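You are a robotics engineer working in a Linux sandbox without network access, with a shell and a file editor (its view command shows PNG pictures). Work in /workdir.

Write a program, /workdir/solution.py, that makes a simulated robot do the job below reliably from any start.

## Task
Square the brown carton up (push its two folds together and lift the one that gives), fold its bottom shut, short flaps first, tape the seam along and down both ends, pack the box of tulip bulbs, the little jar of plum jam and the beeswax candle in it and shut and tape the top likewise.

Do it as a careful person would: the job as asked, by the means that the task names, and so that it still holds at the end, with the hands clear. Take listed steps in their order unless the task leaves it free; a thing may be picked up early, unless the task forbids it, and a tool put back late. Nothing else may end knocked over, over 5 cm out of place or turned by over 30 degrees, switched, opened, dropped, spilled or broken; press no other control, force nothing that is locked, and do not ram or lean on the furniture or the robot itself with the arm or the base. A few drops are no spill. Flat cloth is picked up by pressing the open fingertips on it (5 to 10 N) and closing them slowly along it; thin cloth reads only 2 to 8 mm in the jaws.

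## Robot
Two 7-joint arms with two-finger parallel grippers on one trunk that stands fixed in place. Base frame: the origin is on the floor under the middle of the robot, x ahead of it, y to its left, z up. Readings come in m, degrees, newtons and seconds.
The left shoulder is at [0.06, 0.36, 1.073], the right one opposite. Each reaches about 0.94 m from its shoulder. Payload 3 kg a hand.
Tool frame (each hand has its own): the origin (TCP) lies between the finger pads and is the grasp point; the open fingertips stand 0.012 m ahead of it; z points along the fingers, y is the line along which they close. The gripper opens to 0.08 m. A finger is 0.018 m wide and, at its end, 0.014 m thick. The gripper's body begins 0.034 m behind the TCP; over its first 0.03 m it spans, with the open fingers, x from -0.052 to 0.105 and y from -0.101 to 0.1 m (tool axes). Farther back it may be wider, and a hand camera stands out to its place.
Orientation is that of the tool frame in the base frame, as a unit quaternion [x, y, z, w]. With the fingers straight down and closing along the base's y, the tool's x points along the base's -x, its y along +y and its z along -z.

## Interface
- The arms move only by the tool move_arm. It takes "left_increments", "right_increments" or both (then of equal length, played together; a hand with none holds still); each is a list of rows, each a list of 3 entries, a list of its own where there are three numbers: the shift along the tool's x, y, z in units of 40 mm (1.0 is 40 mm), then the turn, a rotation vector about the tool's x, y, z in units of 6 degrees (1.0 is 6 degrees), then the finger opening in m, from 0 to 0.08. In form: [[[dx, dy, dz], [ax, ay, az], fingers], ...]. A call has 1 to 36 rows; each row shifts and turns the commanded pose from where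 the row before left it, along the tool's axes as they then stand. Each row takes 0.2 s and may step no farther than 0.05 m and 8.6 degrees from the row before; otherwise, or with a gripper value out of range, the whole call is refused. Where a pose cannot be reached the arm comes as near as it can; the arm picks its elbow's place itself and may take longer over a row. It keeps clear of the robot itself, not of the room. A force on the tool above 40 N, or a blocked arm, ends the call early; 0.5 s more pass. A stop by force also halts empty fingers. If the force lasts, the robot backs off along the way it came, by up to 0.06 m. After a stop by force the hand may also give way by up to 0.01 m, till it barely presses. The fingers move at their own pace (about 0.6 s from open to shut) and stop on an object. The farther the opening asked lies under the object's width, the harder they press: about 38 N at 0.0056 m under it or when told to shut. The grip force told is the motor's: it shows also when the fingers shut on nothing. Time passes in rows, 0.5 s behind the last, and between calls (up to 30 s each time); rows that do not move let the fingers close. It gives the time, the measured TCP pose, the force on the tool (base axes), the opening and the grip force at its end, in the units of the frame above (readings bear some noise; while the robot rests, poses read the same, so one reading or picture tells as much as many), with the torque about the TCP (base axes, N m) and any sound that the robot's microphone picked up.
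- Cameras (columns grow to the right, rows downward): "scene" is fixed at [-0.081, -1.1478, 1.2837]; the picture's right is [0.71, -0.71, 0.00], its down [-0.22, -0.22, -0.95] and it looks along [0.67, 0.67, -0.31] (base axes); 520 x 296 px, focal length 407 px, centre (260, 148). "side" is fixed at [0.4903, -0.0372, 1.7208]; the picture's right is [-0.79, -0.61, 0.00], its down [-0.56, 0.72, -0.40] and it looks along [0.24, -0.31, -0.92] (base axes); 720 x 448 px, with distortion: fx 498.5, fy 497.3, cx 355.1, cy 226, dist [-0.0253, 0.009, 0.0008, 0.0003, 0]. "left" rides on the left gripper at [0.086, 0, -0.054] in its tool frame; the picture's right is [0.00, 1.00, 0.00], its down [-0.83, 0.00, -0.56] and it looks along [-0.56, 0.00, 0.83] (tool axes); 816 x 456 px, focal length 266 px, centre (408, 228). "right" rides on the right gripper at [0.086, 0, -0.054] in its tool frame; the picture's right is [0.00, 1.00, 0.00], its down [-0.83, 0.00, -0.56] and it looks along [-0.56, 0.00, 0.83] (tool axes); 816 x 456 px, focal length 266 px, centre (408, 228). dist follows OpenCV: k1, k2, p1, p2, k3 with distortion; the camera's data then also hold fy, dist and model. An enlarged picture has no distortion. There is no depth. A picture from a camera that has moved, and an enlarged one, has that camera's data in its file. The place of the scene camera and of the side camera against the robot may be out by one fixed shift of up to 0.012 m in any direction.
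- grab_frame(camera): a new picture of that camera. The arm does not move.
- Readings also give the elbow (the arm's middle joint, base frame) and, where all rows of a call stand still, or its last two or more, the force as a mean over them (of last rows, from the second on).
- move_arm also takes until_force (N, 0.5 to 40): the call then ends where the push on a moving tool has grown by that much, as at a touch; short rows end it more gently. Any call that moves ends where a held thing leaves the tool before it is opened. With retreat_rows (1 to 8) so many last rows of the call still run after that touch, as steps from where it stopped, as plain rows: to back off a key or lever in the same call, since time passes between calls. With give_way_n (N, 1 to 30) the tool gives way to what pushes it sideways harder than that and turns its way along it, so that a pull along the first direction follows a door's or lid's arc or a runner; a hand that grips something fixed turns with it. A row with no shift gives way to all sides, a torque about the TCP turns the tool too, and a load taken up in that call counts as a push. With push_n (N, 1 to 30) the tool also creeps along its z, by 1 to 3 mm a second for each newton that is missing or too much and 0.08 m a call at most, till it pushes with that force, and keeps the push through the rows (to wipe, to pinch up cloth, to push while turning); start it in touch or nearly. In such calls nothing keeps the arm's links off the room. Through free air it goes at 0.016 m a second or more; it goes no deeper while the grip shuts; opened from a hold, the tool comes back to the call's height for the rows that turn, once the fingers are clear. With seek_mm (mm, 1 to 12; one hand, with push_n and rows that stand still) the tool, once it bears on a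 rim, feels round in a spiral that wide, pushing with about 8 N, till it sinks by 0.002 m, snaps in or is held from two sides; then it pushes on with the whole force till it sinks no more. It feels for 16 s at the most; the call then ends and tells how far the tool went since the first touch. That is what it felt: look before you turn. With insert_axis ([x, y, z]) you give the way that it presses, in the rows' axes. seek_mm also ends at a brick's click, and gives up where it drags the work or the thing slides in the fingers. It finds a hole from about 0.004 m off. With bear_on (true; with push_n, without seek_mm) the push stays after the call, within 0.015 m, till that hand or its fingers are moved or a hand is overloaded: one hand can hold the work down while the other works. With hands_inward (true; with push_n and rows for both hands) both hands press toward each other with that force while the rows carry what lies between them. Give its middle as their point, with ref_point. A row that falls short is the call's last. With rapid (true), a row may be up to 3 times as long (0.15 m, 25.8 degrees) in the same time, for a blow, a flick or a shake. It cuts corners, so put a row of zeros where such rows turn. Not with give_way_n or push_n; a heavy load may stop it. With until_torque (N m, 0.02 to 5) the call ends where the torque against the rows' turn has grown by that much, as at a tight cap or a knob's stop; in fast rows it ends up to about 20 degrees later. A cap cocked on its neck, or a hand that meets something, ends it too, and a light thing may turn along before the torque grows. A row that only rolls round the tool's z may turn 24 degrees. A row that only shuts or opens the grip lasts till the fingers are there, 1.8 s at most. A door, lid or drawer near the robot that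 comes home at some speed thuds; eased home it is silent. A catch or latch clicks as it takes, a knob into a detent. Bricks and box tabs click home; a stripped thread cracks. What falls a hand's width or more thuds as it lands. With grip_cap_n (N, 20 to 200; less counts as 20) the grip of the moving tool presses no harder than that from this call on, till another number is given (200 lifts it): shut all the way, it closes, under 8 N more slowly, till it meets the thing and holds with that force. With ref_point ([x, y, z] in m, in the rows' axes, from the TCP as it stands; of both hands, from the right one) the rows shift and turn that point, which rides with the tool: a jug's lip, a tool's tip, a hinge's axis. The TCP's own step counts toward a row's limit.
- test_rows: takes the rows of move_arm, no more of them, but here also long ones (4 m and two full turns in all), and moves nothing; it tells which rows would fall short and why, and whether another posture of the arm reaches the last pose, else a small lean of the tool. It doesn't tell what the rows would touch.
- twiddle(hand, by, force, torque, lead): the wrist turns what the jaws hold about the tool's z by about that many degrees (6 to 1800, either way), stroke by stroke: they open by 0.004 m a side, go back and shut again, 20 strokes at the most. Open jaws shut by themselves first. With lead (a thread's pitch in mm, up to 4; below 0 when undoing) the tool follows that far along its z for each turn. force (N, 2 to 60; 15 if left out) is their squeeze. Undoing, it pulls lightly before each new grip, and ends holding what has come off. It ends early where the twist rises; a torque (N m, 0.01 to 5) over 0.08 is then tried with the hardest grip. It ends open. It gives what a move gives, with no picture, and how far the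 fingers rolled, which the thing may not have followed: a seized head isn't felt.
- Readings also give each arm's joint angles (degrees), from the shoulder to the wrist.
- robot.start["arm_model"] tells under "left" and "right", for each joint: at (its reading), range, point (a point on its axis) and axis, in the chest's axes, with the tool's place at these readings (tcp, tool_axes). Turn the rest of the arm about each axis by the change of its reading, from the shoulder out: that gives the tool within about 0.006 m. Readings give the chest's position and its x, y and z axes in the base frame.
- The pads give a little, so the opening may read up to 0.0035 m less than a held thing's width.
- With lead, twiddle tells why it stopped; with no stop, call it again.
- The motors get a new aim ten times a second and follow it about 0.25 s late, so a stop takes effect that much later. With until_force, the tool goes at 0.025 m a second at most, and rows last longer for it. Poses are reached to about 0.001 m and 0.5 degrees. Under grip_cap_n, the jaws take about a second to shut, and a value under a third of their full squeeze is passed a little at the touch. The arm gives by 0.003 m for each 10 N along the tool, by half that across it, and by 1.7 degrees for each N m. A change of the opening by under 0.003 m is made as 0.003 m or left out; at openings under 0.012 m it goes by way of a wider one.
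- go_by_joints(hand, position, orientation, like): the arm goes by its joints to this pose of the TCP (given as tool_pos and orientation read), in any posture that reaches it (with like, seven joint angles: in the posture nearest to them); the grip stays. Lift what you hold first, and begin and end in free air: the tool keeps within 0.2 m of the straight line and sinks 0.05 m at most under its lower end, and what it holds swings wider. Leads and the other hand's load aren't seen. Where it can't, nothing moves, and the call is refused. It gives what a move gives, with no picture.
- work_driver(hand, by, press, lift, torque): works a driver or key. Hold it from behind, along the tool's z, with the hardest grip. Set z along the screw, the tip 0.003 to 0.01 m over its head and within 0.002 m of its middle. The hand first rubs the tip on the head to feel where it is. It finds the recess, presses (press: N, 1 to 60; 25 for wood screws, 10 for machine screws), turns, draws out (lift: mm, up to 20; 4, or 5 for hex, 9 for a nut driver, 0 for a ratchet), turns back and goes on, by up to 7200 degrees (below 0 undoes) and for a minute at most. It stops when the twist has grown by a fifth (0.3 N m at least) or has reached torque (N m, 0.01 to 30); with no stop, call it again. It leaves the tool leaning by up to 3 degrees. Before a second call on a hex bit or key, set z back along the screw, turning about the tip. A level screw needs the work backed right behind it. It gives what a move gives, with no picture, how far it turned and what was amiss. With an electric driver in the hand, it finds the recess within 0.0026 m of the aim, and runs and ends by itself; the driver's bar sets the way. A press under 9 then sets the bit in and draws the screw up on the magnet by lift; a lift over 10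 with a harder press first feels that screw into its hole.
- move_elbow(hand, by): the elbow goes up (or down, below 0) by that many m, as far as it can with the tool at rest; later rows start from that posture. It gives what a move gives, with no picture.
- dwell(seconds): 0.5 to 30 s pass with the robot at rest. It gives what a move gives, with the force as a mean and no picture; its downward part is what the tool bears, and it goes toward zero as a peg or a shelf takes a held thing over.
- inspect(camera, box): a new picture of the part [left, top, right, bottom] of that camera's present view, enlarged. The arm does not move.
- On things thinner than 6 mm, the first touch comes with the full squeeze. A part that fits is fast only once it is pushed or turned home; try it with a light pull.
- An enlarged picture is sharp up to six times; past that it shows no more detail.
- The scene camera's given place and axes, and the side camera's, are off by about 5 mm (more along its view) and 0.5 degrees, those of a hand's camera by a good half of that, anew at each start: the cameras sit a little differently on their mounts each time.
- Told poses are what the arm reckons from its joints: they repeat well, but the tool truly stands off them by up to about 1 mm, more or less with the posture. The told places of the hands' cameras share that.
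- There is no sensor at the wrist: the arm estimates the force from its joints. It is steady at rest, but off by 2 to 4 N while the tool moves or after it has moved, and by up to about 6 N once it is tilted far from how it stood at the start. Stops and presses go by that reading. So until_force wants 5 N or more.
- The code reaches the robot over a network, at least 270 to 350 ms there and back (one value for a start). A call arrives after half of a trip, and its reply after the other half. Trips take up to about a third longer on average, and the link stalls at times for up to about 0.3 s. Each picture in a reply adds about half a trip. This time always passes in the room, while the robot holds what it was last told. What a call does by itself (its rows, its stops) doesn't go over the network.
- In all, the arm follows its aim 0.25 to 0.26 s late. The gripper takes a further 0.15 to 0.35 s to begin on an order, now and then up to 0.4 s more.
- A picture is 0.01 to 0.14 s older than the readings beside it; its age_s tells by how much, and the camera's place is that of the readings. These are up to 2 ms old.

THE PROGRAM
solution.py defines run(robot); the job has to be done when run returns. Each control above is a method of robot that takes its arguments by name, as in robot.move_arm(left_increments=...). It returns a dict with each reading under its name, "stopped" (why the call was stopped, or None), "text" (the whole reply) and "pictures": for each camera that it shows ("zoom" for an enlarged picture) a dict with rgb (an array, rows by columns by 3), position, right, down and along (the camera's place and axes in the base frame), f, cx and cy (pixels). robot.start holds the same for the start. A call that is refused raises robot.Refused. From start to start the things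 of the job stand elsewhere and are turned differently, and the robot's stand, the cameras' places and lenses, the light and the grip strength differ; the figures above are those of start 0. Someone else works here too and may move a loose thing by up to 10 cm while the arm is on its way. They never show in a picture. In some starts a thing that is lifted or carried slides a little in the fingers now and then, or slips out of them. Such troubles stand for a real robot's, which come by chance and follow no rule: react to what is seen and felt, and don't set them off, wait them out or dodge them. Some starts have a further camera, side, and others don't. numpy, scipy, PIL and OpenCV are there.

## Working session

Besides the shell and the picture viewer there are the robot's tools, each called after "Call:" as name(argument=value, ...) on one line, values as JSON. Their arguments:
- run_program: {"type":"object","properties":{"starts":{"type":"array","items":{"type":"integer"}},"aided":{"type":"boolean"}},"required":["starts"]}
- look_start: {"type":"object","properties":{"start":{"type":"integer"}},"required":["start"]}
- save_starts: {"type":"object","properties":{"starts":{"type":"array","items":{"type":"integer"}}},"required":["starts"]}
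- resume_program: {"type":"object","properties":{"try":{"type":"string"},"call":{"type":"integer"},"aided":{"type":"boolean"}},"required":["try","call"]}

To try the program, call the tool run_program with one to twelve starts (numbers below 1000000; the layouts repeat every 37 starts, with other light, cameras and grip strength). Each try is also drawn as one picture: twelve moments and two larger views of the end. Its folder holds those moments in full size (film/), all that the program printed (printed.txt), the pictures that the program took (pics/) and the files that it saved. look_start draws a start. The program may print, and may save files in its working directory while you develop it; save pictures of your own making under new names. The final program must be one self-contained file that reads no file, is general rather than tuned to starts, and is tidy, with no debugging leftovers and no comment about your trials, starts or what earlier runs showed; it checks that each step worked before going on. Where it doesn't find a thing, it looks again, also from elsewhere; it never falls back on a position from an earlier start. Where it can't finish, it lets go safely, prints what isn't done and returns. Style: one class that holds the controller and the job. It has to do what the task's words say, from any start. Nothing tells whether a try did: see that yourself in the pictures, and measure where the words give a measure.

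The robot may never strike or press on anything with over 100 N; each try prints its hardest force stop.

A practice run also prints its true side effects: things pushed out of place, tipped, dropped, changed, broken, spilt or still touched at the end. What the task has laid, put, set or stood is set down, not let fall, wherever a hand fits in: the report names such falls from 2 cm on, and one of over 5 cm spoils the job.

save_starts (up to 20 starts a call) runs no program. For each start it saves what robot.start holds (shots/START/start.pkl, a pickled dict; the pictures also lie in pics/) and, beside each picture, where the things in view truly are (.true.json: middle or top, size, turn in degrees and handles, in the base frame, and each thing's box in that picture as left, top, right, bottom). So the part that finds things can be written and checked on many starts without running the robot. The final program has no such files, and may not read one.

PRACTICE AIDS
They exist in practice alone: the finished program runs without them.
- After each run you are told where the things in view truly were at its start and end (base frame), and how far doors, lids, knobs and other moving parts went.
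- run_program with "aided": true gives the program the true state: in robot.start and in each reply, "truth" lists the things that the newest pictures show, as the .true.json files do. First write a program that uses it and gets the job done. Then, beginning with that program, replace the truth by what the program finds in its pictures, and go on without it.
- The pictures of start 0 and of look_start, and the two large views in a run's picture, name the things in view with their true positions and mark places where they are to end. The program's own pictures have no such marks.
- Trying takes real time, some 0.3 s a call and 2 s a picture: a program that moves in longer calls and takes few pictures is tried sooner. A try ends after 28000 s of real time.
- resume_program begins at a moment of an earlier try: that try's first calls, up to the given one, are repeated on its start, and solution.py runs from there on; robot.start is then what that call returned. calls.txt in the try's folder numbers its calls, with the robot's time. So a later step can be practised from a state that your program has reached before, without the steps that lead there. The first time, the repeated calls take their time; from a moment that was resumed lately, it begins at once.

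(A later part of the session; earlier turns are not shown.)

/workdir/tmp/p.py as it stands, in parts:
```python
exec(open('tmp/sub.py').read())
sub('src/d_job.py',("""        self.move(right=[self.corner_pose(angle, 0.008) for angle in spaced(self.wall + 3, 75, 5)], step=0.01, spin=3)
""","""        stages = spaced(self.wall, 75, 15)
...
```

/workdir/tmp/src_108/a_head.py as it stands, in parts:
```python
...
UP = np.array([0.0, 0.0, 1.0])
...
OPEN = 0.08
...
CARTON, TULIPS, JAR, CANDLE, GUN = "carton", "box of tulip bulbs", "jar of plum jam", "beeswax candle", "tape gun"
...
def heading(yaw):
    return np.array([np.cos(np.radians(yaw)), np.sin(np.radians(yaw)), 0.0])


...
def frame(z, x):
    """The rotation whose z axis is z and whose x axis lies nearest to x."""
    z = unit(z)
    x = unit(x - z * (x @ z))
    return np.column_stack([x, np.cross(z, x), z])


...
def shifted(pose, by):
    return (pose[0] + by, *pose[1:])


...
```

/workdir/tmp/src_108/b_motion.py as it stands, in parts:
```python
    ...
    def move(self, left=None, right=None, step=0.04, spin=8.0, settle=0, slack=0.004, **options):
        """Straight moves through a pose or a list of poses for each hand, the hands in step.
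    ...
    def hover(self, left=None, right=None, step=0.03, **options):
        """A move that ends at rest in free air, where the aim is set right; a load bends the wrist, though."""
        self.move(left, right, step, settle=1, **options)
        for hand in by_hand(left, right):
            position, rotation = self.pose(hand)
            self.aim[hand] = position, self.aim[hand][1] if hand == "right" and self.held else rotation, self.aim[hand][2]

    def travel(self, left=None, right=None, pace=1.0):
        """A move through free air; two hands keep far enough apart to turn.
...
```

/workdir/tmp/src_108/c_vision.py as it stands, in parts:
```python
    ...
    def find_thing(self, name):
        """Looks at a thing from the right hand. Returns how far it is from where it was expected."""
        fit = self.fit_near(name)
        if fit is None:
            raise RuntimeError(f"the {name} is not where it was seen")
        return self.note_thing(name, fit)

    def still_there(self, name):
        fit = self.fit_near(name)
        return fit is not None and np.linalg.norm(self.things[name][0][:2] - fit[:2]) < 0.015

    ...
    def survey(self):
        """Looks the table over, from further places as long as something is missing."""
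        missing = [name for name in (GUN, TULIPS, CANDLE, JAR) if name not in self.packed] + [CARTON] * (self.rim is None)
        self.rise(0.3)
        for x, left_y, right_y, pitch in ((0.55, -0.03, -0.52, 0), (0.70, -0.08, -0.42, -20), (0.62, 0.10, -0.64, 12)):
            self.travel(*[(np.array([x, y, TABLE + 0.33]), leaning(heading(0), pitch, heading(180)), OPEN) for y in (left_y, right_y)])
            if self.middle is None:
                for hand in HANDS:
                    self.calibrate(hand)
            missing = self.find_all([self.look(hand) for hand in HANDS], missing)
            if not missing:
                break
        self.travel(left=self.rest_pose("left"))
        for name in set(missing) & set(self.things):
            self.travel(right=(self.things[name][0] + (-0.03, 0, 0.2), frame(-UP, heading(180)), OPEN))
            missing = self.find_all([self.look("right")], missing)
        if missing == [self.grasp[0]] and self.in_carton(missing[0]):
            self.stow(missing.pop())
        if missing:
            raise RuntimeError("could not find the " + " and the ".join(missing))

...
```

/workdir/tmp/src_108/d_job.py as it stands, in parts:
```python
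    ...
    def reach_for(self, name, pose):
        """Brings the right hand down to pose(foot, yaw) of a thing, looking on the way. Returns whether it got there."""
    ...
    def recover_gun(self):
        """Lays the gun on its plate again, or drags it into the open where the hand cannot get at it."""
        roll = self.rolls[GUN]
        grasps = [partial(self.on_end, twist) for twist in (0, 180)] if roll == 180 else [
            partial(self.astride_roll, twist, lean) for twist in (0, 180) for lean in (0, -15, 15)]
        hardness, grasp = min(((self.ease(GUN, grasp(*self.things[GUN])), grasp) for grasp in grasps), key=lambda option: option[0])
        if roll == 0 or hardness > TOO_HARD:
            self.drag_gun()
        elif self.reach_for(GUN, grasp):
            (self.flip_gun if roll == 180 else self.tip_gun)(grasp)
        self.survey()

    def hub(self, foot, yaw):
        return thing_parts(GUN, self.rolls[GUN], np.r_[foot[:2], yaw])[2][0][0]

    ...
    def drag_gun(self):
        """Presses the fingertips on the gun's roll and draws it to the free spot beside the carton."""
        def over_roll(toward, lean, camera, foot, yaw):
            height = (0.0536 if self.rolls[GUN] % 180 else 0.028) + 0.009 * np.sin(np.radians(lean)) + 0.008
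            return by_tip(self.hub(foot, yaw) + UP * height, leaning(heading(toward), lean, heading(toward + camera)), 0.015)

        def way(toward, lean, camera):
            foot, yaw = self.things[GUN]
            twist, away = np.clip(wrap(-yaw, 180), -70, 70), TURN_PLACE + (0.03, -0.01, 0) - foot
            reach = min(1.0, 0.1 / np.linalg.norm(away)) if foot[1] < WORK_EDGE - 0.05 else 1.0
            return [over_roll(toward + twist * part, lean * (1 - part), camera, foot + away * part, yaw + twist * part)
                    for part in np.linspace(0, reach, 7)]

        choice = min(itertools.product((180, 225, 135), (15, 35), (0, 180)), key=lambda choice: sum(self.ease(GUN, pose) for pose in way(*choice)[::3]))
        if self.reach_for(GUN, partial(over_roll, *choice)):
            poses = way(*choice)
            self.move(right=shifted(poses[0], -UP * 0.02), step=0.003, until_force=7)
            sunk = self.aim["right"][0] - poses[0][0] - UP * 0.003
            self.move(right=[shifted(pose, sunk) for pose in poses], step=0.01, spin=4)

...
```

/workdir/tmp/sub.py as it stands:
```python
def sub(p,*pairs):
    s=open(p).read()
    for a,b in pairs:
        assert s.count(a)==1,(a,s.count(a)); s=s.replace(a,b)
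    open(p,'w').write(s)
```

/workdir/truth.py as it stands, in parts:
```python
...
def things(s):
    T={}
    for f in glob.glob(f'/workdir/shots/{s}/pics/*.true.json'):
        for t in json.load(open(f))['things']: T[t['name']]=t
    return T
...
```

View /workdir/tmp/v.png

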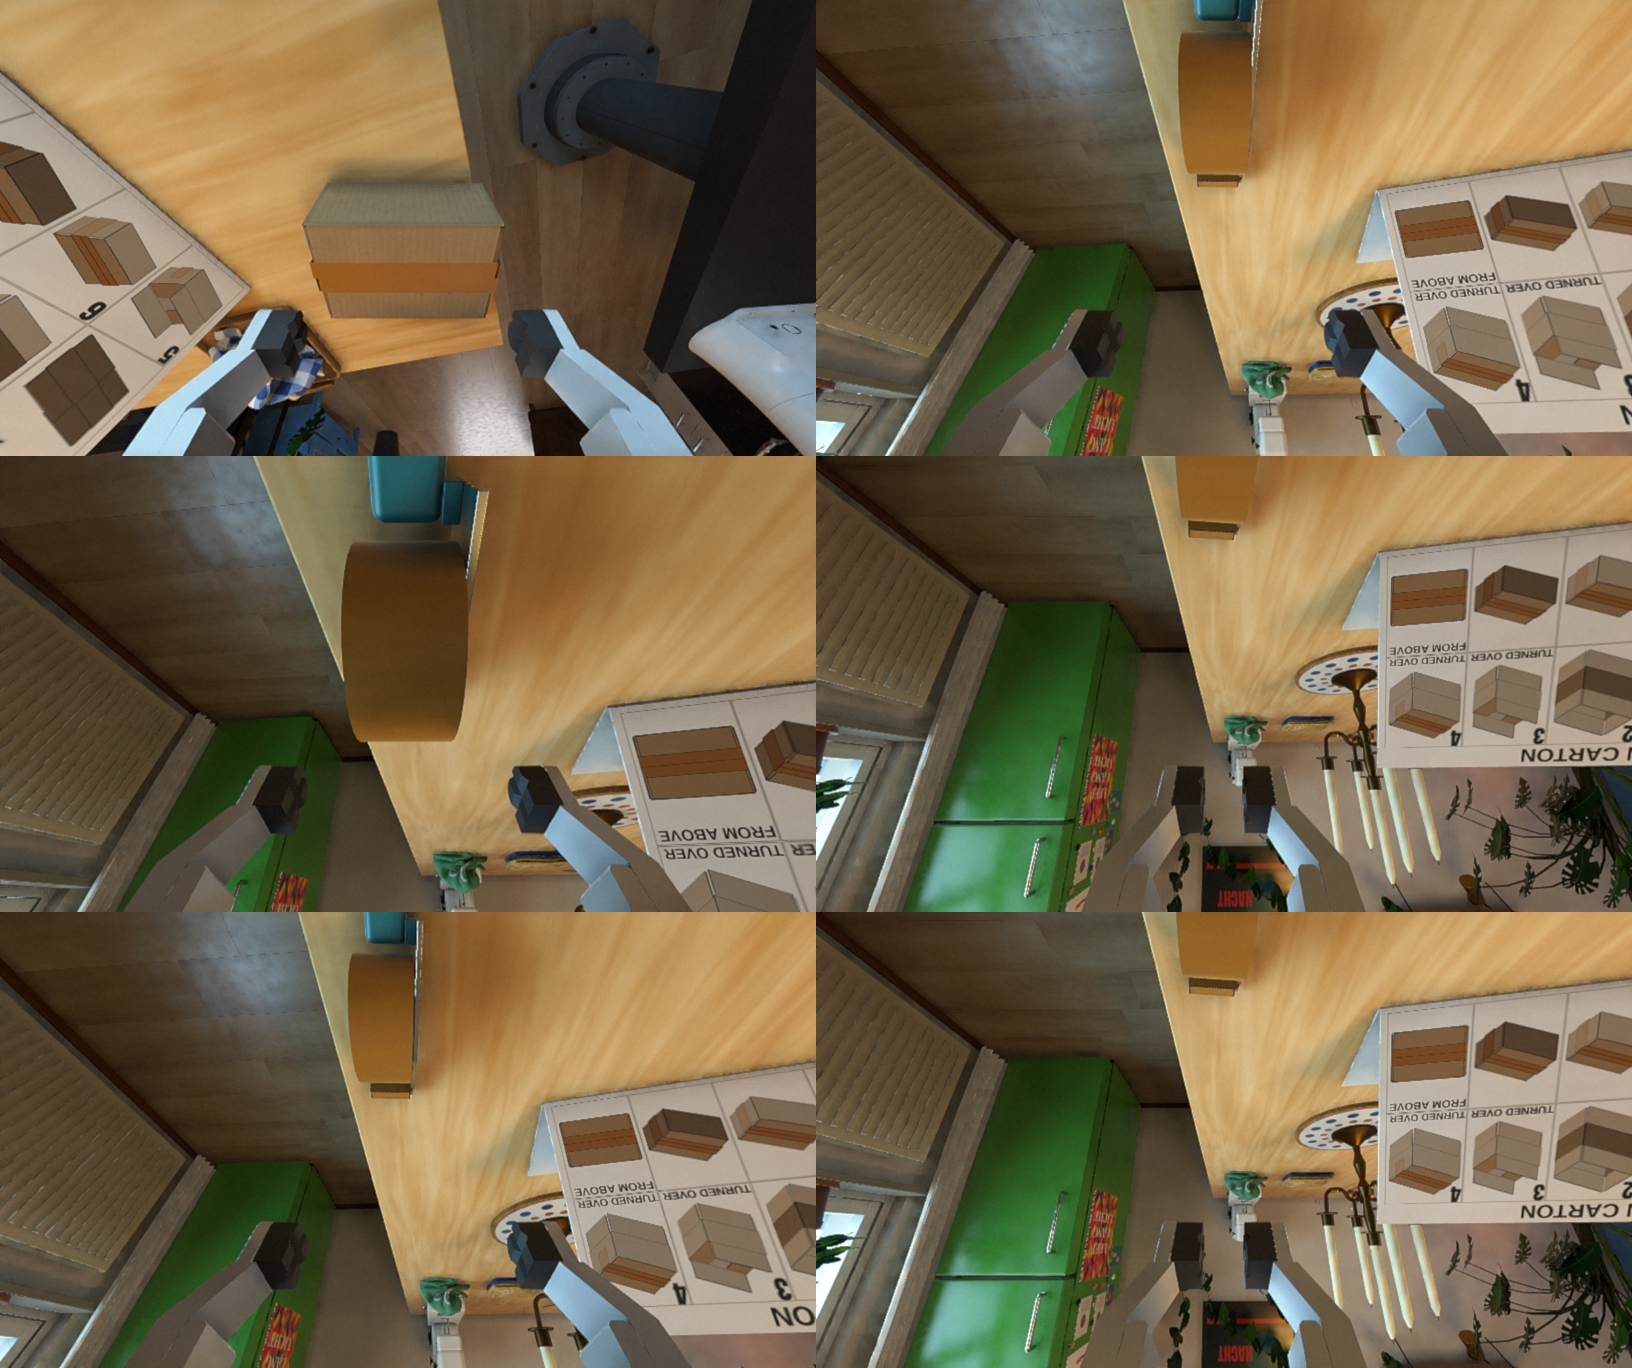

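```bash
cd /workdir; python3 - <<'E'
exec(open('tmp/sub.py').read())
sub('src/c_vision.py',
('''    def still_there(self, name):''','''    def go_over(self, name):
        """Takes the right hand to where its camera sees a thing whole."""
        self.travel(right=(self.things[name][0] + (-0.06, 0, 0.22), frame(-UP, heading(180)), OPEN))

    def still_there(self, name):'''),
('''            self.travel(right=(self.things[name][0] + (-0.03, 0, 0.2), frame(-UP, heading(180)), OPEN))
''','''            self.go_over(name)
'''))
sub('src/d_job.py',
('''        roll = self.rolls[GUN]
        grasps =''','''        self.go_over(GUN)
        self.find_thing(GUN)
        roll = self.rolls[GUN]
        grasps ='''),
('''        elif self.reach_for(GUN, grasp):
''','''        elif self.feel_down(grasp(*self.things[GUN])):
'''),
('''    def hub(self, foot, yaw):''','''    def feel_down(self, pose):
        """Brings the right hand down to a pose from which it hardly sees the gun. Returns whether nothing was in the way."""
        self.travel(right=[shifted(pose, UP * 0.12), pose])
        self.hover(right=shifted(pose, UP * 0.06))
        return not self.move(right=pose, step=0.005, until_force=7)

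    def hub(self, foot, yaw):'''),
('''        if self.reach_for(GUN, partial(over_roll, *choice)):
            poses = way(*choice)
''','''        poses = way(*choice)
        if self.feel_down(poses[0]):
'''))
E
grep -n "def recover_gun" -A78 src/d_job.py | head -62; cat refresh.py; python3 - <<'E'
import json,numpy as np,glob
for f in sorted(glob.glob('/workdir/runs/110_start138/pics/*_right.json'))[:1]: print(f)
E
```

```text
145:    def recover_gun(self):
146-        """Lays the gun on its plate again, or drags it into the open where the hand cannot get at it."""
147-        self.go_over(GUN)
148-        self.find_thing(GUN)
149-        roll = self.rolls[GUN]
150-        grasps = [partial(self.on_end, twist) for twist in (0, 180)] if roll == 180 else [
151-            partial(self.astride_roll, twist, lean) for twist in (0, 180) for lean in (0, -15, 15)]
152-        hardness, grasp = min(((self.ease(GUN, grasp(*self.things[GUN])), grasp) for grasp in grasps), key=lambda option: option[0])
153-        if roll == 0 or hardness > TOO_HARD:
154-            self.drag_gun()
155-        elif self.feel_down(grasp(*self.things[GUN])):
156-            (self.flip_gun if roll == 180 else self.tip_gun)(grasp)
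157-        self.survey()
158-
159-    def feel_down(self, pose):
160-        """Brings the right hand down to a pose from which it hardly sees the gun. Returns whether nothing was in the way."""
161-        self.travel(right=[shifted(pose, UP * 0.12), pose])
162-        self.hover(right=shifted(pose, UP * 0.06))
163-        return not self.move(right=pose, step=0.005, until_force=7)
164-
165-    def hub(self, foot, yaw):
166-        return thing_parts(GUN, self.rolls[GUN], np.r_[foot[:2], yaw])[2][0][0]
167-
168-    def astride_roll(self, twist, lean, foot, yaw):
169-        return by_tip(self.hub(foot, yaw) + UP * 0.026, leaning(heading(yaw), lean, heading(yaw + twist)), OPEN)
170-
171-    @staticmethod
172-    def on_end(twist, foot, yaw):
173-        return foot + turn(UP, yaw) @ GUN_END, frame(-UP, heading(yaw + twist)), 0.05
174-
175-    def drag_gun(self):
176-        """Presses the fingertips on the gun's roll and draws it to the free spot beside the carton."""
177-        def over_roll(toward, lean, camera, foot, yaw):
178-            height = (0.0536 if self.rolls[GUN] % 180 else 0.028) + 0.009 * np.sin(np.radians(lean)) + 0.008
179-            return by_tip(self.hub(foot, yaw) + UP * height, leaning(heading(toward), lean, heading(toward + camera)), 0.015)
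180-
181-        def way(toward, lean, camera):
182-            foot, yaw = self.things[GUN]
183-            twist, away = np.clip(wrap(-yaw, 180), -70, 70), TURN_PLACE + (0.03, -0.01, 0) - foot
184-            reach = min(1.0, 0.1 / np.linalg.norm(away)) if foot[1] < WORK_EDGE - 0.05 else 1.0
185-            return [over_roll(toward + twist * part, lean * (1 - part), camera, foot + away * part, yaw + twist * part)
186-                    for part in np.linspace(0, reach, 7)]
187-
188-        choice = min(itertools.product((180, 225, 135), (15, 35), (0, 180)), key=lambda choice: sum(self.ease(GUN, pose) for pose in way(*choice)[::3]))
189-        poses = way(*choice)
190-        if self.feel_down(poses[0]):
191-            self.move(right=shifted(poses[0], -UP * 0.02), step=0.003, until_force=7)
192-            sunk = self.aim["right"][0] - poses[0][0] - UP * 0.003
193-            self.move(right=[shifted(pose, sunk) for pose in poses], step=0.01, spin=4)
194-
195-    def tip_gun(self, grasp):
196-        """Carries the gun that stands on its edge to the free spot and leans it over, so that it settles on its plate."""
197-        def leant(yaw):
198-            way = heading(yaw + self.rolls[GUN])
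199-            edge, tilt = TURN_PLACE + heading(-90) * 0.015 - way * 0.06, turn(np.cross(UP, way), 36)
200-            position, rotation, _ = grasp(edge - way * 0.025, yaw)
201-            return edge + tilt @ (position - edge), tilt @ rotation, 0.0
202-
203-        yaw = min((0, 180), key=lambda yaw: self.ease(GUN, leant(yaw)))
204-        self.grip("right", 0.0, grip_cap_n=40)
205-        self.move(right=shifted(self.aim["right"], UP * 0.1), step=0.02, slack=0.05)
206-        self.travel(right=[shifted(leant(yaw), UP * 0.11), leant(yaw)], pace=0.6)
"""refresh.py RUN STAGE CALL NEWSTAGE: stage file from a dev run, to be resumed at another call with a fresh look"""
import sys,pickle,base64
run,stage,call,new=sys.argv[1],*map(int,sys.argv[2:5])
k=pickle.loads(base64.b64decode(open('runs/%s/stage%d.txt'%(run,stage)).read().split()[1])); k.update(fresh=True,calls=call)
if len(sys.argv)>5:
    import numpy as np; exec(sys.argv[5],dict(k=k,np=np,P=lambda x,y:np.array([x,y,0.77])))
open('runs/%s/stage%d.txt'%(run,new),'w').write('%d %s'%(call,base64.b64encode(pickle.dumps(k)).decode()))
/workdir/runs/110_start138/pics/000_right.json
```

Call:
save_starts(starts=[138])

```text
shots/138: start.pkl, pics/000_scene.true.json, pics/000_right.true.json, pics/000_left.true.json, pics/000_side.true.json
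```

```bash
cd /workdir && ls && wc -l src/* solution.py && diff -r src tmp/src_108; cat craft.py; cat build.py
```

```text
build.py
craft.py
e1.py
fl
k1.py
k2.py
k3.py
kin.py
lc
lg
lib0.py
mont.py
packopt.py
pics
po2.py
po3.py
po4.py
refresh.py
runs
shots
sm
solution.py
src
src_before_wiring
start0
tapepics.py
tmp
truth.py
vis
viz.py
   163 src/a_head.py
   257 src/a_sight.py
    23 src/a_start.py
   199 src/b_motion.py
   186 src/c_vision.py
   826 src/d_job.py
   114 src/z_dev.py
  1644 solution.py
  3412 total
diff -r src/c_vision.py tmp/src_108/c_vision.py
83,86d82
<     def go_over(self, name):
<         """Takes the right hand to where its camera sees a thing whole."""
<         self.travel(right=(self.things[name][0] + (-0.06, 0, 0.22), frame(-UP, heading(180)), OPEN))
< 
160c156
<             self.go_over(name)
---
>             self.travel(right=(self.things[name][0] + (-0.03, 0, 0.2), frame(-UP, heading(180)), OPEN))
diff -r src/d_job.py tmp/src_108/d_job.py
147,148d146
<         self.go_over(GUN)
<         self.find_thing(GUN)
155c153
<         elif self.feel_down(grasp(*self.things[GUN])):
---
>         elif self.reach_for(GUN, grasp):
159,164d156
<     def feel_down(self, pose):
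<         """Brings the right hand down to a pose from which it hardly sees the gun. Returns whether nothing was in the way."""
<         self.travel(right=[shifted(pose, UP * 0.12), pose])
<         self.hover(right=shifted(pose, UP * 0.06))
<         return not self.move(right=pose, step=0.005, until_force=7)
< 
189,190c181,182
<         poses = way(*choice)
<         if self.feel_down(poses[0]):
---
>         if self.reach_for(GUN, partial(over_roll, *choice)):
>             poses = way(*choice)
"""writes a stage file for an unaided run: craft.py RUN CALL STAGE 'python lines on o'"""
import sys,glob,pickle,base64,types,os
sys.path.insert(0,'/workdir/vis'); os.chdir('/workdir/vis')
from raw import *
os.chdir('/workdir')
run,call,stage=sys.argv[1],int(sys.argv[2]),int(sys.argv[3]); start=pickle.load(open('shots/%s/start.pkl'%run.split('start')[1],'rb'))
o=S.CartonPacker(types.SimpleNamespace(start=start)); r=Raw(); r.run=run
for h in S.HANDS:
    n=min(k for k in (int(f.split('/')[-1].split('_')[0]) for f in glob.glob('runs/%s/pics/*_%s.json'%(run,h))) if k>0)
    r.at(n); r.mount[h]=o.mount[h]; r.calibrate(h); o.mount[h]=r.mount[h]
env=dict(S.__dict__,o=o,P=lambda x,y:np.array([x,y,0.77])); exec(sys.argv[4],env)
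keep={k:v for k,v in o.__dict__.items() if k not in('robot','views')}; keep['state']={k:v for k,v in start.items() if k not in('pictures','truth','arm_model')}
keep.update(calls=call,T={},tag='',first=stage,fresh=True)
open('runs/%s/stage%d.txt'%(run,stage),'w').write('%d %s'%(call,base64.b64encode(pickle.dumps(keep)).decode()))
import sys,glob,argparse
p=argparse.ArgumentParser(); p.add_argument('--resume'); p.add_argument('--stage',type=int); p.add_argument('--last',type=int,default=99); p.add_argument('--first',type=int); p.add_argument('--final',action='store_true')
a=p.parse_args()
src=''.join(open(f).read() for f in sorted(glob.glob('src/[a-y]_*.py')) if not (a.final and 'y_' in f))
if not a.final:
    saved=''
    if a.resume:
        d=glob.glob('runs/%s*'%a.resume)[0]; n,saved=open('%s/stage%d.txt'%(d,a.stage)).read().split(); print('resume',d.split('/')[1],'call',n)
    src+='\nSAVED=%r\nLAST=%d\nFIRST=%r\n'%(saved,a.last,a.first)+open('src/z_dev.py').read()
else:
    src=''.join(l for l in src.splitlines(True) if 'self.fits = ' not in l).replace('(*values, roll), edges, tint))','(*values, roll)))')+'\n\ndef run(robot):\n    CartonPacker(robot).work()\n'
open('solution.py','w').write(src); compile(src,'solution.py','exec')
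```

```bash
cd /workdir && cat tapepics.py && python3 tapepics.py tmp/v.png '110*'; ls shots/138; ls -d runs/* 2>/dev/null | tail -3; ls -d */ | head -30
```

```text
import sys,glob,re,json
from PIL import Image
# the program's own close looks at the two ends after each taping
rows=[]
for d in sorted(sum([glob.glob('runs/'+p) for p in sys.argv[2:]],[])):
    P=sorted(glob.glob(d+'/pics/*_right.json'),key=lambda f:int(f.split('/')[-1].split('_')[0])); got=[]
    for f in P:
        c=json.load(open(f)); p=c['position']
        if abs(abs(p[0]-0.633)-0.215)<0.03 and abs(p[1]+0.135)<0.12 and abs(c['along'][2]+0.83)<0.02 and (abs(p[2]-1.091)<0.008 or abs(p[2]-1.022)<0.008): got.append(f[:-5]+'.png')
    print(d,len(got)); rows.append(got)
W,H=330,160
im=Image.new('RGB',(W*4,H*len(rows)))
for r,got in enumerate(rows):
    for k,f in enumerate(got[-4:]): im.paste(Image.open(f).crop((243,130,573,290)),(k*W,r*H))
im.save(sys.argv[1])
runs/110_start136 4
runs/110_start137 4
runs/110_start138 4
runs/110_start139 4
runs/110_start140 4
runs/110_start141 4
runs/110_start142 4
runs/110_start143 4
runs/110_start144 4
runs/110_start145 4
runs/110_start146 4
runs/110_start147 4
pics
start.pkl
runs/110_start145
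runs/110_start146
runs/110_start147
pics/
runs/
shots/
src/
src_before_wiring/
start0/
tmp/
vis/
```

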